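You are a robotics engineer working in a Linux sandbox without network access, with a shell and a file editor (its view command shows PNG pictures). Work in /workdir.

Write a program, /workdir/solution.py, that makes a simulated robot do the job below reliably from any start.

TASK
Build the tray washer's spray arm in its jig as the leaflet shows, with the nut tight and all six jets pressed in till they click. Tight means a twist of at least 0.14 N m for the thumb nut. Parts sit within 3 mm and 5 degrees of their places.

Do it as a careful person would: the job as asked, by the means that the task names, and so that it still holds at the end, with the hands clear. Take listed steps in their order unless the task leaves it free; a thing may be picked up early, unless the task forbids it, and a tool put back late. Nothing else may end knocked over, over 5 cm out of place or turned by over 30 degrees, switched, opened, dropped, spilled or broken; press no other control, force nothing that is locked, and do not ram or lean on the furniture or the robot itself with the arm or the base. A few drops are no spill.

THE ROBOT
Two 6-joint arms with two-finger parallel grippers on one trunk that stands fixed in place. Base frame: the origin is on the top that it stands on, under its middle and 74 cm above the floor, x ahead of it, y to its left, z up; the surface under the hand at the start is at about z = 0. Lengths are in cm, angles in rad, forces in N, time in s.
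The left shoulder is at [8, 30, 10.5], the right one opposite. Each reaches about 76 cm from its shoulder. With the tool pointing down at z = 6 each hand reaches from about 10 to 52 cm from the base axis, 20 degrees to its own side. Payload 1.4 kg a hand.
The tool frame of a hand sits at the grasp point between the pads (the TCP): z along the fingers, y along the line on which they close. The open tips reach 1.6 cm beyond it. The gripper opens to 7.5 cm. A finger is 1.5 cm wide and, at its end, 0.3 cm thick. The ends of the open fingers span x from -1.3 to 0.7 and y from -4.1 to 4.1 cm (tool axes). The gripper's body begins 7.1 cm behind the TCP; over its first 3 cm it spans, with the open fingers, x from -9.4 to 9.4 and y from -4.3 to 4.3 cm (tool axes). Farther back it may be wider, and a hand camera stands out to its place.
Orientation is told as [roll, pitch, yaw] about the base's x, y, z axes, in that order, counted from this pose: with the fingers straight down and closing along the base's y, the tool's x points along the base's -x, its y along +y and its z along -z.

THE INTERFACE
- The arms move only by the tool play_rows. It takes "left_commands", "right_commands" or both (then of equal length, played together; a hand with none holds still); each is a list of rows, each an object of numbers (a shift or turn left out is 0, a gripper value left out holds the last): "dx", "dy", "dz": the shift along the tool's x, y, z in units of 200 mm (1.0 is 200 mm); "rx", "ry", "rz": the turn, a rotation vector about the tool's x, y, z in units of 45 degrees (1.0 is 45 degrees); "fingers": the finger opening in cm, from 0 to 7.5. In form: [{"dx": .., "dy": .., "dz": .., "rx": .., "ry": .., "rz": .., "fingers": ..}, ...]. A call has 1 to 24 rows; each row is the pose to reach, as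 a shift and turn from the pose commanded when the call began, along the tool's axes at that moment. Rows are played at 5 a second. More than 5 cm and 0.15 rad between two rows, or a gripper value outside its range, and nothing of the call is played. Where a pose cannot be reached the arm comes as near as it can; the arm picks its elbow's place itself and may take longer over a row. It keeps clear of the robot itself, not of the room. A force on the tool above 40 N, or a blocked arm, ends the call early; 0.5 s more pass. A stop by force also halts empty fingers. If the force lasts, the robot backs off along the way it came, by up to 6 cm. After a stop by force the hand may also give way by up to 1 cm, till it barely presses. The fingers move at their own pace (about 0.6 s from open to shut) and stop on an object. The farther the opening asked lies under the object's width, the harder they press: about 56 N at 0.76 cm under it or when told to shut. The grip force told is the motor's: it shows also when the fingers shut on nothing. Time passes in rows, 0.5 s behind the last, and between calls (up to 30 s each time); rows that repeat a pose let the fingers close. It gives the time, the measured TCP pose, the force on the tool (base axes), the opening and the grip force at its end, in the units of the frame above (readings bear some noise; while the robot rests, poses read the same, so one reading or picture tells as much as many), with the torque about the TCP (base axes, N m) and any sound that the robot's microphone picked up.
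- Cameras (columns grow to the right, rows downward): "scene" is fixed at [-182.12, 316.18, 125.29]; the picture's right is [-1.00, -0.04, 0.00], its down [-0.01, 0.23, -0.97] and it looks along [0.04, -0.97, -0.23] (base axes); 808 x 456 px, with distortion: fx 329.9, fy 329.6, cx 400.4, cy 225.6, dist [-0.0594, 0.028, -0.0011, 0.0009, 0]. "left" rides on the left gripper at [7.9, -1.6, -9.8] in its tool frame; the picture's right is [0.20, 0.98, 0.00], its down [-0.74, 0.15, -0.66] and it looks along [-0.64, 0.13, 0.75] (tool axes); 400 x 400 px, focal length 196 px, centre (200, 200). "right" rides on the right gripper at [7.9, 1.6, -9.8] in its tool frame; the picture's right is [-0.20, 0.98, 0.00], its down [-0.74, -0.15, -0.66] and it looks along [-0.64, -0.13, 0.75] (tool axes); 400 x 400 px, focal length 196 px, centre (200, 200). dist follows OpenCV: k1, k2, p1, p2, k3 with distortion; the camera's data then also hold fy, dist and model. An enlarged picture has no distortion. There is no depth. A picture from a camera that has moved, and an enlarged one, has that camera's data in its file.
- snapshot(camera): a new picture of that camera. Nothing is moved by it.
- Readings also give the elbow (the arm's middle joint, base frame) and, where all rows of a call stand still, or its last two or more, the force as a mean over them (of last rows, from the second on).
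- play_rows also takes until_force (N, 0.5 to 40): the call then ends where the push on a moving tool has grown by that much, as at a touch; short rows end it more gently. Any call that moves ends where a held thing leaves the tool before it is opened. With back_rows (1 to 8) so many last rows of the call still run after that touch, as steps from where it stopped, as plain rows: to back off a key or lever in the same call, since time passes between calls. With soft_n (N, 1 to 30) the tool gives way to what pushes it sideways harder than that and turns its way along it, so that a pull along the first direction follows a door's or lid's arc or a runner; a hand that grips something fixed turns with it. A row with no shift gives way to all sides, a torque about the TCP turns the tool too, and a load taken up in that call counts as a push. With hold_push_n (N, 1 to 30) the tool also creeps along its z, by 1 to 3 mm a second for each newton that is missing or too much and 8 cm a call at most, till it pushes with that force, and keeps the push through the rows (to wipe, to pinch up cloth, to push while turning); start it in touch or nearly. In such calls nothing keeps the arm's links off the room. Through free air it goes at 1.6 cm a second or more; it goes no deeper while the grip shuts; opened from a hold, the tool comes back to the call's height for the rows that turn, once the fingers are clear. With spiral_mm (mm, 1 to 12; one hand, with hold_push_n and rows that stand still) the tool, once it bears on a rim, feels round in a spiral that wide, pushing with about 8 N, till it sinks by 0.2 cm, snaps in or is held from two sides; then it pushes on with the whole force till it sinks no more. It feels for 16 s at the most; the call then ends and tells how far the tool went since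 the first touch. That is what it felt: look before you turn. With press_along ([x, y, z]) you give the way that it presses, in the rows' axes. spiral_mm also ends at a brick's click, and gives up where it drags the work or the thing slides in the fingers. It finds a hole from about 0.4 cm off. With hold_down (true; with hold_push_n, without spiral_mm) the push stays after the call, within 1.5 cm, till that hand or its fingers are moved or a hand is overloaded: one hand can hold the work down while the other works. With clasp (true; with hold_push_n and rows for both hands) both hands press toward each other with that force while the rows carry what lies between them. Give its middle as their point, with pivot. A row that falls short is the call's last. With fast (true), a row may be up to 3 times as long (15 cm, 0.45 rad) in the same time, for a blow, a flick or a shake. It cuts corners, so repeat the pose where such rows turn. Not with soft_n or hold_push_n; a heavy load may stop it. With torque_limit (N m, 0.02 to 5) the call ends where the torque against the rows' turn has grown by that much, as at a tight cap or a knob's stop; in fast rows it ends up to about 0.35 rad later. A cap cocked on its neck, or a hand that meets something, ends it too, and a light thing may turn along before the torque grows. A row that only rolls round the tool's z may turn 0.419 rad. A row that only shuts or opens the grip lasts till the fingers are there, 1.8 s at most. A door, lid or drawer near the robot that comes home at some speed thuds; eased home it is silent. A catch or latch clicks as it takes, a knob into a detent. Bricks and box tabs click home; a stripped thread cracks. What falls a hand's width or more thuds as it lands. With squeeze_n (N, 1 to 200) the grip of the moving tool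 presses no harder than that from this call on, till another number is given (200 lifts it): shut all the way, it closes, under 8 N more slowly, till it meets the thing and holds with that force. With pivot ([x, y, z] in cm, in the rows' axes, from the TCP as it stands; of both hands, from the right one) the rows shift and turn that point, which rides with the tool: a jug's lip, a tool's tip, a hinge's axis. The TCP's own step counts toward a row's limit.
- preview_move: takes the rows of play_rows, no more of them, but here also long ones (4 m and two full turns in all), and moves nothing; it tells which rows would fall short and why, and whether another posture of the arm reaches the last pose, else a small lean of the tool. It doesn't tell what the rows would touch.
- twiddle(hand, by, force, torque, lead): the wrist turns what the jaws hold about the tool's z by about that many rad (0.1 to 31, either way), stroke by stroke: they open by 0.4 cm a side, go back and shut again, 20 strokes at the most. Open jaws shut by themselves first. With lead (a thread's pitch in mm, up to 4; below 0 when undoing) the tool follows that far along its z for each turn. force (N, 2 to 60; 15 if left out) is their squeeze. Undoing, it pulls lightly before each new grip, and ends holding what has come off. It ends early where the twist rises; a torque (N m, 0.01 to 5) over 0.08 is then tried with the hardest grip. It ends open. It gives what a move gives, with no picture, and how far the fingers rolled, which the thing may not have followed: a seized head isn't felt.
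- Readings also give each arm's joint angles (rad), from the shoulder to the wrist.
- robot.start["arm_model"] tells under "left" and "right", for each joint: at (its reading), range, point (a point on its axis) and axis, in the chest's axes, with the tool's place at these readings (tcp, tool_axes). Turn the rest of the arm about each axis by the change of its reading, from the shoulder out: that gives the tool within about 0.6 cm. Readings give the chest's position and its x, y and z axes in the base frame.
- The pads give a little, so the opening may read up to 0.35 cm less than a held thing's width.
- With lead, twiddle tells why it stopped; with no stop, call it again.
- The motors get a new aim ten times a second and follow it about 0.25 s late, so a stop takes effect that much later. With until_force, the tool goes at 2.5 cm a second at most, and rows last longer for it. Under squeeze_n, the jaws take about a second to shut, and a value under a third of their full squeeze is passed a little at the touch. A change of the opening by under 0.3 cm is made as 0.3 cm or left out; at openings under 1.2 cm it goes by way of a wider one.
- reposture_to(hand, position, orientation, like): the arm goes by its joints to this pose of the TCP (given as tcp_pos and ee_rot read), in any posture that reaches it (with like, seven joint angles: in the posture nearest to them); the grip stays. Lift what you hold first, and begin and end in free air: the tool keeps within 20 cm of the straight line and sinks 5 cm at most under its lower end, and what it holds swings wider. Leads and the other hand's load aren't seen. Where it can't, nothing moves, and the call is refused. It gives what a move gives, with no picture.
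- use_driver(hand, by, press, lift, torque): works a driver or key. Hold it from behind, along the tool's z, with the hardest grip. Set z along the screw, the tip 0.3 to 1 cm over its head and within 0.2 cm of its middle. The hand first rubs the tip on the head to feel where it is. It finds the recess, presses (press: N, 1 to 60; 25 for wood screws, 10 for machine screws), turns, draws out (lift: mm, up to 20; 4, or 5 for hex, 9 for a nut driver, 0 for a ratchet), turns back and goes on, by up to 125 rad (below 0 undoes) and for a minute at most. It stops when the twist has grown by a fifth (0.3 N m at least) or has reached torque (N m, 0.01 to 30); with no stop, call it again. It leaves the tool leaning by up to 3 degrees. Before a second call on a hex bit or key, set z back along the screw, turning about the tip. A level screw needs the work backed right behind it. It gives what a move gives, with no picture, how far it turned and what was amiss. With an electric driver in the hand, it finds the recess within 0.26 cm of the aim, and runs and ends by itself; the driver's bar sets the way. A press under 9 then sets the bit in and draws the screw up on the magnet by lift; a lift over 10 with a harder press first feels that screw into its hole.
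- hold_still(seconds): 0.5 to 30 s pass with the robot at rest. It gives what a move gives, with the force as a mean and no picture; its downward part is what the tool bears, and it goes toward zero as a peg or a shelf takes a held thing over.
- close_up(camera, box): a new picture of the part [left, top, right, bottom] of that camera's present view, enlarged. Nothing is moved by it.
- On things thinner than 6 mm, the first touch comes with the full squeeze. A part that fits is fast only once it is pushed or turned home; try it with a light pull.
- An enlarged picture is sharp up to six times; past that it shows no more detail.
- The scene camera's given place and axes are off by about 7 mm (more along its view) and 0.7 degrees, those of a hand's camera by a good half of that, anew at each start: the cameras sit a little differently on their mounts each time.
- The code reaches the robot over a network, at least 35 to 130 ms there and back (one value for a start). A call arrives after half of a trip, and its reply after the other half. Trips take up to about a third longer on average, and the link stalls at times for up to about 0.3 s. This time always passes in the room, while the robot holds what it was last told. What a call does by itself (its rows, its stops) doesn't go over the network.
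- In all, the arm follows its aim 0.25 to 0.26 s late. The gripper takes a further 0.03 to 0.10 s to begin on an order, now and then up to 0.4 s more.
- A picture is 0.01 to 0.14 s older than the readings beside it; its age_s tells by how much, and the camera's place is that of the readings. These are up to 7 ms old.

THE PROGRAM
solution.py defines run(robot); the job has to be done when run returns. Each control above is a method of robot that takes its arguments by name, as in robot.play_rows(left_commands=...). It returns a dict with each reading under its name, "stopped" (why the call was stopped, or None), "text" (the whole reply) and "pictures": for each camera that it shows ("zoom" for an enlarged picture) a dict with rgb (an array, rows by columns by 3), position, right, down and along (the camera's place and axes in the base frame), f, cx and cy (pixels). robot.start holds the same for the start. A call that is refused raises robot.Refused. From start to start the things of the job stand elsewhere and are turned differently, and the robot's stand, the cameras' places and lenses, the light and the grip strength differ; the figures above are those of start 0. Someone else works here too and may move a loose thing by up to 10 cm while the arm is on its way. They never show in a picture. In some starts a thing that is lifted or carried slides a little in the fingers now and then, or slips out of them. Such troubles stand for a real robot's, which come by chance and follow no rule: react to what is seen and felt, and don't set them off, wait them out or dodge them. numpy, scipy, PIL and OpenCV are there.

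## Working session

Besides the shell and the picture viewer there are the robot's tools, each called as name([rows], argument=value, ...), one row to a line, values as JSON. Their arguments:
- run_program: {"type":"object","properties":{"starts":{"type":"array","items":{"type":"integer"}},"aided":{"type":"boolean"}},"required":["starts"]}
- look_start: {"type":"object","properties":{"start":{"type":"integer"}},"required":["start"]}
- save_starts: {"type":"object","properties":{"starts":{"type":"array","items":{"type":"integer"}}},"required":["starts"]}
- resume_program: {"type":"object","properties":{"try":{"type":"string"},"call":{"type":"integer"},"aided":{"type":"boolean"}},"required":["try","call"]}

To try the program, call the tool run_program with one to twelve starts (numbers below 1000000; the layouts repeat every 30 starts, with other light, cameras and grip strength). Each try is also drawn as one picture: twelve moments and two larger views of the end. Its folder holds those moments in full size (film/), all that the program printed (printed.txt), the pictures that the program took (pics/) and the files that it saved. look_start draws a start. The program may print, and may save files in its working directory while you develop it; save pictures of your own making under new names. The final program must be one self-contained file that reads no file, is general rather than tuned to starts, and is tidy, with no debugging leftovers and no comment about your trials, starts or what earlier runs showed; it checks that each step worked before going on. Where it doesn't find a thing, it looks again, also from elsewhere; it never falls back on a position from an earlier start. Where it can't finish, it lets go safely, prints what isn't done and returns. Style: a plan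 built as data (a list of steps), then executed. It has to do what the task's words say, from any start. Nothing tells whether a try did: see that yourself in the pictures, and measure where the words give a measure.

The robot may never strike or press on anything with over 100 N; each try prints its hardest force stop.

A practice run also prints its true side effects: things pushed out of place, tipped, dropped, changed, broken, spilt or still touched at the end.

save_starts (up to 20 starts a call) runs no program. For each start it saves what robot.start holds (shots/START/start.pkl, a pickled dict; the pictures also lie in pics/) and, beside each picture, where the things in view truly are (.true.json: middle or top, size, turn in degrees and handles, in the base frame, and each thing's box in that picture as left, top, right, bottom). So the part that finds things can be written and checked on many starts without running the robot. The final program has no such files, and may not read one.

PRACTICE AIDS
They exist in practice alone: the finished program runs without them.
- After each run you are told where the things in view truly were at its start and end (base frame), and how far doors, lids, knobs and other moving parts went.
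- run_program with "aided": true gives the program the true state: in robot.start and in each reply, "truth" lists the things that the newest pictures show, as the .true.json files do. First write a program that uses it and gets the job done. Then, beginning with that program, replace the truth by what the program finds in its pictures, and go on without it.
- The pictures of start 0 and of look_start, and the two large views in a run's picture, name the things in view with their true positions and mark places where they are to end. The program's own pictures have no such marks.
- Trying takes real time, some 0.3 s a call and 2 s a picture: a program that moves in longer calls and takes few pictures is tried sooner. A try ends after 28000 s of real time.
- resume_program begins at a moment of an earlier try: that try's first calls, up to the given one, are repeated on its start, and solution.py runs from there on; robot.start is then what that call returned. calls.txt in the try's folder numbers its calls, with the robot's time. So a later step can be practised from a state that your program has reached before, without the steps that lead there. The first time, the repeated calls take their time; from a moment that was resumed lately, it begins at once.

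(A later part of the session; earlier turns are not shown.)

```bash
cd /workdir && ls -la . src dev 2>/dev/null; cat src/a_geometry.py
```

```text
.:
total 40
drwxr-xr-x  8 agent agent 4096 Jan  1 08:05 .
drwxr-xr-x 22 root  root  4096 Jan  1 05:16 ..
drwxr-xr-x  2 agent agent 4096 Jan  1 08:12 dev
drwxr-xr-x  2 agent agent 4096 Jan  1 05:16 pics
drwxr-xr-x 21 agent agent 4096 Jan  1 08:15 runs
drwxr-xr-x 17 agent agent 4096 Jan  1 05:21 shots
-rw-r--r--  1 agent agent 2383 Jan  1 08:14 solution.py
drwxr-xr-x  2 agent agent 4096 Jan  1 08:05 src
drwxr-xr-x  3 agent agent 4096 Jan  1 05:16 start0

dev:
total 60
drwxr-xr-x 2 agent agent 4096 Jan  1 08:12 .
drwxr-xr-x 8 agent agent 4096 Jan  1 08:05 ..
-rw-r--r-- 1 agent agent  986 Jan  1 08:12 back.py
-rw-r--r-- 1 agent agent 1198 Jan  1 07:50 base.py
-rw-r--r-- 1 agent agent 2758 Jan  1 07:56 errfit.py
-rw-r--r-- 1 agent agent 2116 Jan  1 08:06 fit1.py
-rw-r--r-- 1 agent agent 2089 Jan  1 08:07 fit2.py
-rw-r--r-- 1 agent agent 3478 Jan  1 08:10 fit3.py
-rw-r--r-- 1 agent agent 1599 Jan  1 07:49 kin.py
-rw-r--r-- 1 agent agent  437 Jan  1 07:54 logger.py
-rw-r--r-- 1 agent agent  662 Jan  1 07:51 mont.py
-rw-r--r-- 1 agent agent  323 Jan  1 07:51 rect.py
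-rw-r--r-- 1 agent agent 3904 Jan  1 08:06 sfit.py
-rw-r--r-- 1 agent agent 2817 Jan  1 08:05 shp.py
-rw-r--r-- 1 agent agent 2055 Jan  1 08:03 sift.py

src:
total 16
drwxr-xr-x 2 agent agent 4096 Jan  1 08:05 .
drwxr-xr-x 8 agent agent 4096 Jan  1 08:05 ..
-rw-r--r-- 1 agent agent 6487 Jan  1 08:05 a_geometry.py
"""Builds the tray washer's spray arm in its jig, in the order of the leaflet.

The arms' readings are off by some degrees, so nothing is done by the readings alone: models of
the parts are fitted to the hand cameras' pictures, and one Kalman filter estimates the poses of
the things together with the errors of both arms.  Lengths are in cm, angles in rad.
"""
import itertools

import cv2
import numpy as np
from scipy.optimize import least_squares
from scipy.spatial import ConvexHull

# ------------------------------------------------------------------------------------------------
# Poses (4 x 4 matrices) and shapes
# ------------------------------------------------------------------------------------------------

X, Y, Z = np.eye(3)
PI = np.pi
inv = np.linalg.inv
norm = np.linalg.norm


def pose(position=(0, 0, 0), rotation=np.eye(3)):
    T = np.eye(4)
    T[:3, :3], T[:3, 3] = rotation, position
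    return T


def shift(x=0.0, y=0.0, z=0.0):
    return pose((x, y, z))


def turn(vector):
    return pose(rotation=cv2.Rodrigues(np.asarray(vector, float))[0])


def nudge(six):
    """The pose with this shift and this rotation vector."""
    return pose(six[:3], turn(six[3:])[:3, :3])


def six(T):
    """Shift and rotation vector of a pose."""
    R = T[:3, :3]
    sine = np.array([R[2, 1] - R[1, 2], R[0, 2] - R[2, 0], R[1, 0] - R[0, 1]]) / 2
    if np.trace(R) > 2.99:
        return np.r_[T[:3, 3], sine * (1 + sine @ sine / 6)]
    return np.r_[T[:3, 3], cv2.Rodrigues(R)[0].ravel()]


def between(A, B, part):
    return A @ nudge(part * six(inv(A) @ B))


def carry(T, points):
    return np.asarray(points) @ T[:3, :3].T + T[:3, 3]


def unit(v):
    return v / np.maximum(norm(v, axis=-1, keepdims=True), 1e-12)


def swing(a, b):
    """The least turn that takes direction a to direction b."""
    axis = np.cross(a, b)
    if norm(axis) < 1e-9:
        axis = np.cross(a, X + 0.3 * Y + 0.1 * Z)
    return turn(unit(axis) * np.arctan2(norm(np.cross(a, b)), np.dot(a, b)))


def circle(radius, x=0.0, y=0.0, z=0.0, corners=32):
    a = np.arange(corners) * 2 * PI / corners
    return np.c_[x + radius * np.cos(a), y + radius * np.sin(a), np.full(corners, z)]


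def lathe(*profile, corners=32):
    """A round body about z, from (radius, height) pairs."""
    return np.array([circle(r, z=z, corners=corners) for r, z in profile])


def stack(*sections):
    """A body of rectangular sections (x0, x1, y0, y1, z)."""
    return np.array([[(x0, y0, z), (x1, y0, z), (x1, y1, z), (x0, y1, z)]
                     for x0, x1, y0, y1, z in sections], float)


def block(length, width, z0, z1, x=0.0):
    return stack(*[(x - length / 2, x + length / 2, -width / 2, width / 2, z) for z in (z0, z1)])


class Shape:
    """A rigid thing: convex solids, and points along its edges with the two faces that meet there.

    bodies are arrays of sections; rims are (outline, outward direction) of dark openings."""

    def __init__(self, bodies, rims=(), step=0.15):
        self.solids, edges = [], []
        for body in bodies:
            edges += self._edges(body)
            slabs = [np.vstack(pair) for pair in zip(body, body[1:])]
            self.solids += [s for s in slabs if np.linalg.svd(s - s.mean(0))[1][2] > 1e-6]
        for outline, out in rims:
            out = np.tile(np.asarray(out, float), (len(outline), 1))
            edges.append((outline, np.roll(outline, -1, 0), out, out, np.ones(len(outline), bool)))
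        a, b, left, right, rim = (np.concatenate(column) for column in zip(*edges))
        count = np.ceil(norm(b - a, axis=1) / step - 0.01).astype(int)
        which = np.repeat(np.arange(len(a)), count)
        part = np.concatenate([(np.arange(n) + 0.5) / n for n in count if n])
        self.points = a[which] + part[:, None] * (b - a)[which]
        self.tangents = unit(b - a)[which]
        self.lengths = norm(b - a, axis=1)[which] / count[which]
        self.left, self.right, self.rim = left[which], right[which], rim[which]
        self.sharp = np.sum(self.left * self.right, axis=1) < 0.85
        planes = [np.unique(ConvexHull(s).equations.round(7), axis=0) for s in self.solids]
        self.planes = np.vstack(planes)
        self.first = np.cumsum([0] + [len(p) for p in planes[:-1]])
        self.corners = np.vstack(self.solids)
        self.middle = (self.corners.min(0) + self.corners.max(0)) / 2
        self.radius = norm(self.corners - self.middle, axis=1).max()

    @staticmethod
    def _edges(body):
        ends = [np.tile(section.mean(0), (1, len(section), 1)) for section in body[[0, -1]]]
        here = np.concatenate([ends[0], body, ends[1]])
        ahead = np.roll(here, -1, 1)
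        faces = np.cross(ahead[1:] - here[:-1], here[1:] - ahead[:-1])
        if np.sum(faces * (here[1:] + ahead[:-1])) < 0:
            return Shape._edges(body[:, ::-1])
        faces = unit(faces)
        around = here[1:-1], ahead[1:-1], faces[1:], faces[:-1]
        along = here[1:-2], here[2:-1], np.roll(faces, 1, 1)[1:-1], faces[1:-1]
        return [tuple(part.reshape(-1, 3) for part in edge) + (np.zeros(edge[0].size // 3, bool),)
                for edge in (around, along)]

    def distance(self, points):
        """How far points lie outside the shape, at the least; below 0 inside."""
        heights = points @ self.planes[:, :3].T + self.planes[:, 3]
        return np.maximum.reduceat(heights, self.first, axis=1).min(1)

    def hides(self, points, eye, margin):
        """Which points the shape, grown by a margin, hides from the eye."""
        a = points @ self.planes[:, :3].T + self.planes[:, 3] - margin
        b = self.planes[:, :3] @ eye + self.planes[:, 3] - margin
        t = a / np.where(a == b, 1e-12, a - b)
        enter = np.maximum.reduceat(np.where(a > 0, np.where(b > 0, 2, t), 0), self.first, axis=1)
        leave = np.minimum.reduceat(np.where((a <= 0) & (b > 0), t, 1), self.first, axis=1)
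        return (enter < leave).any(1)

    def seen_from(self, eye):
        """The edge points that show from the eye, and for each +1 or -1 on an outline, else 0."""
        ray = unit(eye - self.points)
        left, right = np.sum(ray * self.left, axis=1), np.sum(ray * self.right, axis=1)
        side = (left > 0).astype(int) - (right > 0)
        crease = (self.sharp | self.rim) & (np.minimum(left, right) > 0.15)
        index = np.flatnonzero((side != 0) | crease)
        index = index[~self.hides(self.points[index], eye, -0.02)]
        return index, side[index]
```

```bash
cd /workdir && cat solution.py; for f in base.py logger.py kin.py shp.py sfit.py mont.py; do echo "=== $f"; cat $f 2>/dev/null || cat dev/$f; done
```

```text
import numpy as np, pickle
from scipy.spatial.transform import Rotation as Rot
R0=np.diag([-1.,1,-1])
def rpy(r,p,y): return Rot.from_euler('xyz',[r,p,y]).as_matrix()@R0
class Hand:
    def __init__(s,robot,h):
        s.robot=robot; s.h=h; s.last=robot.start
        s.p,s.R=s.meas()
    def meas(s): return np.array(s.last[s.h+'_tcp_pos']), rpy(*s.last[s.h+'_ee_rot'])
    def go(s,p,R=None,fingers=None,step=4.0,rstep=0.13,hold=0,**kw):
        p=np.array(p,float); R=s.R if R is None else R
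        d=s.R.T@(p-s.p); rv=Rot.from_matrix(s.R.T@R).as_rotvec()
        n=max(1,int(np.ceil(max(np.linalg.norm(d)/step,np.linalg.norm(rv)/rstep))))
        if n+hold>24:
            s.go(s.p+(p-s.p)/2,s.R@Rot.from_rotvec(rv/2).as_matrix(),fingers,step,rstep,**kw)
            return s.go(p,R,fingers,step,rstep,hold,**kw)
        rows=[]
        for i in list(range(1,n+1))+[n]*hold:
            a=d*i/n/20; b=rv*i/n/(np.pi/4)
            row=dict(zip(('dx','dy','dz','rx','ry','rz'),map(float,np.r_[a,b])))
            if fingers is not None: row['fingers']=fingers
            rows.append(row)
        s.last=s.robot.play_rows(**{s.h+'_commands':rows},**kw)
        s.p,s.R=p,R
        return s.last
class Logged:
    """dev only: records every reply"""
    def __init__(s,robot):
        s._r=robot; s.start=robot.start; s.Refused=robot.Refused; s.log=[('start',{},s._strip(robot.start))]
    def _strip(s,r):
        return r
    def __getattr__(s,n):
        def f(**kw):
            r=getattr(s._r,n)(**kw); s.log.append((n,kw,s._strip(r))); return r
        return f
    def save(s):
        pickle.dump(s.log,open('log.pkl','wb'))
def polar(h,r,az,z,pitch=0):
    s=1 if h=='left' else -1; az=-s*az
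    return np.array([6+r*np.cos(az),30*s+r*np.sin(az),z]),rpy(0,pitch,az)
def run(robot):
    robot=Logged(robot)
    try:
      for H in (Hand(robot,'left'),Hand(robot,'right')):
        H.go(*polar(H.h,20,0,15),fingers=3,hold=2); robot.close_up(camera=H.h,box=[120,135,280,295])
        H.go(H.p,fingers=7.5,hold=3); robot.close_up(camera=H.h,box=[100,120,300,320])
        for r,az,z,p in [(20,-.3,15,0),(20,.3,15,0),(20,.85,15,0),(20,1.35,15,0),(26,1.1,22,-.4),(26,.55,22,-.4),(26,0,22,-.4),(26,-.55,22,-.4),(26,-1.1,22,-.4),(20,-1.4,15,0),(20,-.85,15,0)]:
            H.go(*polar(H.h,r,az,z,p),hold=1)
            robot.snapshot(camera=H.h)
    finally:
        robot.save()
=== base.py
import numpy as np, pickle
from scipy.spatial.transform import Rotation as Rot
R0=np.diag([-1.,1,-1])
def rpy(r,p,y): return Rot.from_euler('xyz',[r,p,y]).as_matrix()@R0
class Hand:
    def __init__(s,robot,h):
        s.robot=robot; s.h=h; s.last=robot.start
        s.p,s.R=s.meas()
    def meas(s): return np.array(s.last[s.h+'_tcp_pos']), rpy(*s.last[s.h+'_ee_rot'])
    def go(s,p,R=None,fingers=None,step=4.0,rstep=0.13,hold=0,**kw):
        p=np.array(p,float); R=s.R if R is None else R
        d=s.R.T@(p-s.p); rv=Rot.from_matrix(s.R.T@R).as_rotvec()
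        n=max(1,int(np.ceil(max(np.linalg.norm(d)/step,np.linalg.norm(rv)/rstep))))
        if n+hold>24:
            s.go(s.p+(p-s.p)/2,s.R@Rot.from_rotvec(rv/2).as_matrix(),fingers,step,rstep,**kw)
            return s.go(p,R,fingers,step,rstep,hold,**kw)
        rows=[]
        for i in list(range(1,n+1))+[n]*hold:
            a=d*i/n/20; b=rv*i/n/(np.pi/4)
            row=dict(zip(('dx','dy','dz','rx','ry','rz'),map(float,np.r_[a,b])))
            if fingers is not None: row['fingers']=fingers
            rows.append(row)
        s.last=s.robot.play_rows(**{s.h+'_commands':rows},**kw)
        s.p,s.R=p,R
        return s.last
=== logger.py
class Logged:
    """dev only: records every reply"""
    def __init__(s,robot):
        s._r=robot; s.start=robot.start; s.Refused=robot.Refused; s.log=[('start',{},s._strip(robot.start))]
    def _strip(s,r):
        return r
    def __getattr__(s,n):
        def f(**kw):
            r=getattr(s._r,n)(**kw); s.log.append((n,kw,s._strip(r))); return r
        return f
    def save(s):
        pickle.dump(s.log,open('log.pkl','wb'))
=== kin.py
import numpy as np, pickle
from scipy.spatial.transform import Rotation as Rot
from scipy.optimize import least_squares
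R0=np.diag([-1.,1,-1])
def rpy(r,p,y): return Rot.from_euler('xyz',[r,p,y]).as_matrix()@R0
class Arm:
    def __init__(s,m,chest):
        idx=[0,1,3,4,5,6]
        s.at=np.array(m['at'])[idx]; s.rng=np.array(m['range'])[idx]
        s.pt=np.array(m['point'])[idx]+chest; s.ax=np.array(m['axis'])[idx]; s.ax/=np.linalg.norm(s.ax,axis=1)[:,None]
        s.tcp=np.array(m['tcp'])+chest; s.R=np.array(m['tool_axes']).T
    def fk(s,q):
        R=np.eye(3); t=np.zeros(3)
        for i in range(6):
            Ri=Rot.from_rotvec(s.ax[i]*(q[i]-s.at[i])).as_matrix()
            t=t+R@(s.pt[i]-Ri@s.pt[i]); R=R@Ri
        return R@s.tcp+t, R@s.R
    def ik(s,p,R,q0=None):
        if q0 is None: q0=s.at
        def f(q):
            pp,RR=s.fk(q)
            return np.r_[pp-p,20*Rot.from_matrix(RR@R.T).as_rotvec()]
        r=least_squares(f,np.clip(q0,s.rng[:,0]+1e-3,s.rng[:,1]-1e-3),bounds=(s.rng[:,0],s.rng[:,1]))
        return r.x,np.linalg.norm(r.fun)
def load(n=0):
    d=pickle.load(open(f'/workdir/shots/{n}/start.pkl','rb'))
    return {h:Arm(d['arm_model'][h],np.array(d['chest position'])) for h in ('left','right')}
if __name__=='__main__':
    A=load()['left']
    for pitch in (-0.6,-0.3,0,0.3,0.6):
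        print('pitch',pitch)
        for z in (40,35,30,25,20,15,10,5,1):
            print('%3d '%z+''.join('#' if A.ik(np.array([6+r,30,z]),rpy(0,pitch,0))[1]<0.05 else '.' for r in range(4,72,2)))
    print('    '+''.join(str((r//10)%10) for r in range(4,72,2)))
=== shp.py
# dev: parametric shapes + manual fitting tools
import sys,json,glob,pickle
exec(open('/workdir/src/a_geometry.py').read())
np.set_printoptions(precision=3,suppress=True,linewidth=200)
def loadpic(f):
    c=json.load(open(f[:-4]+'.json')); c['rgb']=np.ascontiguousarray(cv2.imread(f)[:,:,::-1]); c['name']=f
    c['T']=pose(c['position'],np.array([c['right'],c['down'],c['along']]).T)
    u,s,vt=np.linalg.svd(c['T'][:3,:3]); c['T'][:3,:3]=u@vt
    return c
def proj(c,P): return P[...,:2]/P[...,2:]*c['f']+np.array([c['cx'],c['cy']])-0.5
def grid(f,out,scale=2,step=20):
    im=cv2.resize(cv2.imread(f),None,fx=scale,fy=scale,interpolation=cv2.INTER_CUBIC)
    im=(255*(im/255.)**0.7).astype(np.uint8)
    for k in range(0,400,step):
        for l in range(0,400,step): cv2.circle(im,(k*scale,l*scale),1,(0,0,255) if k%100==0 or l%100==0 else (0,255,255),-1)
    if out: cv2.imwrite(out,im)
    return im
sys.path.insert(0,'/workdir/dev')
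import kin
CAL={'left':([0.53,2.63,-2.38,2.53,2.45,-1.45],[-0.4,-0.25,-0.09],[0.31,-0.25,-0.3]),'right':([1.54,-2.44,3.7,-7.,-0.22,1.35],[-1.57,0.69,1.22],[0.47,-0.95,0.55])}
def views(run,cal=CAL):
    """pictures of a logged run, with roughly calibrated camera poses"""
    log=pickle.load(open(run+'/log.pkl','rb')); st=log[0][2]; last=st; out=[]; idx=[0,1,3,4,5,6]
    As={h:kin.Arm(st['arm_model'][h],np.array(st['chest position'])) for h in('left','right')}
    cT=lambda c:pose(c['position'],np.array([c['right'],c['down'],c['along']]).T)
    for n,kw,r in log:
        if 'left_tcp_pos' in r: last=r
        if n in('snapshot','close_up') and kw['camera']!='scene':
            h=kw['camera']; c=dict(list(r['pictures'].values())[0]); A=As[h]
            M=inv(pose(*A.fk(np.array(st[h+'_joint angles'])[idx])))@cT(st['pictures'][h])
            q=np.array(last[h+'_joint angles'])[idx]
            M[:3,3]+=cal[h][2]; M=M@turn(np.radians(cal[h][1]))
            c['tool']=pose(*A.fk(q+np.radians(cal[h][0]))); c['T']=c['tool']@M; c['h']=h; c['zoom']=n=='close_up'; c['q']=q; c['last']=last; c['truth']=r.get('truth'); c['read']=cT(c)
            u,s,vt=np.linalg.svd(c['T'][:3,:3]); c['T'][:3,:3]=u@vt
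            out.append(c)
    return out
def ortho(c,z,x0,x1,y0,y1,res=25):
    xs,ys=np.meshgrid(np.arange(x0,x1,1/res),np.arange(y0,y1,1/res),indexing='ij')
    uv=proj(c,carry(inv(c['T']),np.stack([xs,ys,0*xs+z],-1))).astype(np.float32)
    im=cv2.remap(c['rgb'],uv[...,0],uv[...,1],cv2.INTER_CUBIC)
    for x in range(x0,x1):
        for y in range(y0,y1): cv2.circle(im,((y-y0)*res,(x-x0)*res),1,(255,0,0) if x%5==0 or y%5==0 else (255,255,0),-1)
    return im
def save(ims,cols=1,f='/tmp/m.png'):
    ims=list(ims)
    while len(ims)%cols: ims.append(0*ims[0])
    cv2.imwrite(f,np.vstack([np.hstack(ims[i:i+cols]) for i in range(0,len(ims),cols)])[:,:,::-1])
=== sfit.py
exec(open('/workdir/dev/shp.py').read())
def grads(c,k):
    key=('g',k)
    if key not in c:
        im=cv2.GaussianBlur(c['rgb'].astype(np.float32),(0,0),0.7*k)
        sc=k/(im.mean(2,keepdims=True)+25)
        c[key]=(cv2.Sobel(im,-1,1,0)/8,cv2.Sobel(im,-1,0,1)/8,sc)
    return c[key]
def strength(c,k,uv,n):
    gx,gy,sc=grads(c,k); uv=uv.astype(np.float32)
    rm=lambda im:cv2.remap(im,uv[...,0],uv[...,1],cv2.INTER_LINEAR)
    a,b=rm(gx),rm(gy); n=n[:,None,None,:]
    g=norm(a*n[...,0]+b*n[...,1],axis=-1); t=norm(-a*n[...,1]+b*n[...,0],axis=-1)
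    return np.maximum(g-0.5*t,0),rm(sc)
def samples(c,S,T,outline=False):
    idx,side=S.seen_from(inv(T)[:3,3])
    if outline: idx=idx[(side!=0)|S.rim[idx]]
    P=carry(T,S.points[idx]); uv=proj(c,P); t=unit(proj(c,P+0.01*S.tangents[idx]@T[:3,:3].T)-uv)
    ok=(uv.min(1)>3)&(uv.max(1)<396)&(P[:,2]>1)
    if 'mask' in c: ok[ok]=c['mask'][uv[ok,1].astype(int),uv[ok,0].astype(int)]==0
    return idx[ok],uv[ok],np.c_[-t[ok,1],t[ok,0]]
def coarse(c,S,T,k=4,R=16,outline=False):
    idx,uv,n=samples(c,S,T,outline)
    d=np.array(list(itertools.product(range(-R,R+1),repeat=2)))*k
    g,sc=strength(c,k,uv[:,None]+d[None],n); s=np.tanh(g*sc/0.12).sum(0); b=d[s.argmax()]
    z=carry(T,S.points[idx])[:,2].mean()
    return shift(*(b*z/c['f']),0)@T
def search(c,S,T,k,R=5,outline=False):
    idx,uv,n=samples(c,S,T,outline)
    s=np.arange(-R-1,R+2)
    if len(idx)==0: return idx,uv,n,np.zeros(0)
    g,sc=strength(c,k,uv[:,None]+k*s[None,:,None]*n[:,None],n)
    pk=(g[:,1:-1]>=g[:,:-2])&(g[:,1:-1]>g[:,2:]); w=np.tanh(g*sc/0.1)[:,1:-1]*pk
    j=(w*np.exp(-0.5*(s[1:-1]/(R/1.7))**2)).argmax(1); r=np.arange(len(j)); a,b,d=g[r,j],g[r,j+1],g[r,j+2]
    off=k*(s[j+1]+0.5*(a-d)/np.minimum(a-2*b+d,-1e-6))
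    return idx,uv+off[:,None]*n,n,w[r,j]*(w[r,j]>0.15)
def sfit(make,par,free,obs,levels=(4,4,2,2,1,1,1),outline=False,psig=(0.5,0.03),ssig=0.2):
    """obs: list of [view, T cam<-obj, group]"""
    par=dict(par); G=sorted({o[2] for o in obs}); acc={g:np.zeros(6) for g in G}; p0=dict(par)
    for k in levels:
        S=make(par); dS=[]
        for f in free:
            S2=make({**par,f:par[f]+1e-5}); assert S2.points.shape==S.points.shape,f; dS.append((S2.points-S.points)/1e-5)
        Js,rs,ws=[],[],[]; nx=len(free)+6*len(G)
        for c,T,g in obs:
            idx,uv,n,w=search(c,S,T,k,outline=outline)
            P=carry(T,S.points[idx]); m=np.c_[n,-(n*P[:,:2]).sum(1)/P[:,2]]*c['f']/P[:,2:]; m=m@T[:3,:3]
            J=np.zeros((len(idx),nx))
            for i,d in enumerate(dS): J[:,i]=(m*d[idx]).sum(1)
            o=len(free)+6*G.index(g); J[:,o:o+3]=m; J[:,o+3:o+6]=np.cross(S.points[idx],m)
            Js.append(J); rs.append(((uv-proj(c,P))*n).sum(1)); ws.append(w*np.minimum(1,S.lengths[idx]*c['f']/P[:,2]/8))
        J,r,w=map(np.concatenate,(Js,rs,ws)); x=np.zeros(nx)
        pw=np.r_[np.full(len(free),1/ssig),np.tile([1/psig[0]]*3+[1/psig[1]]*3,len(G))]**2
        x0=np.r_[[par[f]-p0[f] for f in free],np.concatenate([acc[g] for g in G])]
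        for s in (3,2,1.5,1,1):
            W=w/(1+((r-J@x)/(s*k))**2)**2/k**2
            H=J.T@(J*W[:,None])+np.diag(pw); x=np.linalg.solve(H,J.T@(W*r)-pw*x0)
        for i,f in enumerate(free): par[f]+=x[i]
        for g in G: acc[g]+=x[len(free)+6*G.index(g):][:6]
        for o in obs: o[1]=o[1]@nudge(x[len(free)+6*G.index(o[2]):][:6])
    sd=np.sqrt(np.diag(inv(H)))
    print('res',np.median(np.abs(r-J@x)[w>0]).round(2),' '.join('%s=%.3f(%.0f)'%(f,par[f],sd[i]*1000) for i,f in enumerate(free)))
    return par
def overlay(c,S,T,outline=False,sc=1):
    im=cv2.resize((255*(c['rgb']/255.)**0.75).astype(np.uint8),None,fx=sc,fy=sc,interpolation=cv2.INTER_CUBIC)
    for u in samples(c,S,T,outline)[1]: cv2.circle(im,tuple(np.round((u+0.5)*sc-0.5).astype(int)),0 if sc==1 else 1,(0,255,0),-1)
    return im
def at(x,y,z,yaw): return shift(x,y,z)@turn(Z*np.radians(yaw))
=== mont.py
import sys
from PIL import Image, ImageDraw
def mont(files,out,cols=3,size=None):
    ims=[Image.open(f).convert('RGB') for f in files]
    if size: ims=[i.resize((size,int(size*i.height/i.width)),Image.LANCZOS) for i in ims]
    w=max(i.width for i in ims); h=max(i.height for i in ims)
    cols=min(cols,len(ims))
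    M=Image.new('RGB',(w*cols,h*((len(ims)+cols-1)//cols)))
    for k,(i,f) in enumerate(zip(ims,files)):
        ImageDraw.Draw(i).text((2,2),f.split('/')[-1][:-4],fill=(255,0,255))
        M.paste(i,(w*(k%cols),h*(k//cols)))
    M.save(out)
if __name__=='__main__':
    mont(sys.argv[3:],'/tmp/m.png',int(sys.argv[1]),int(sys.argv[2]) or None)
```

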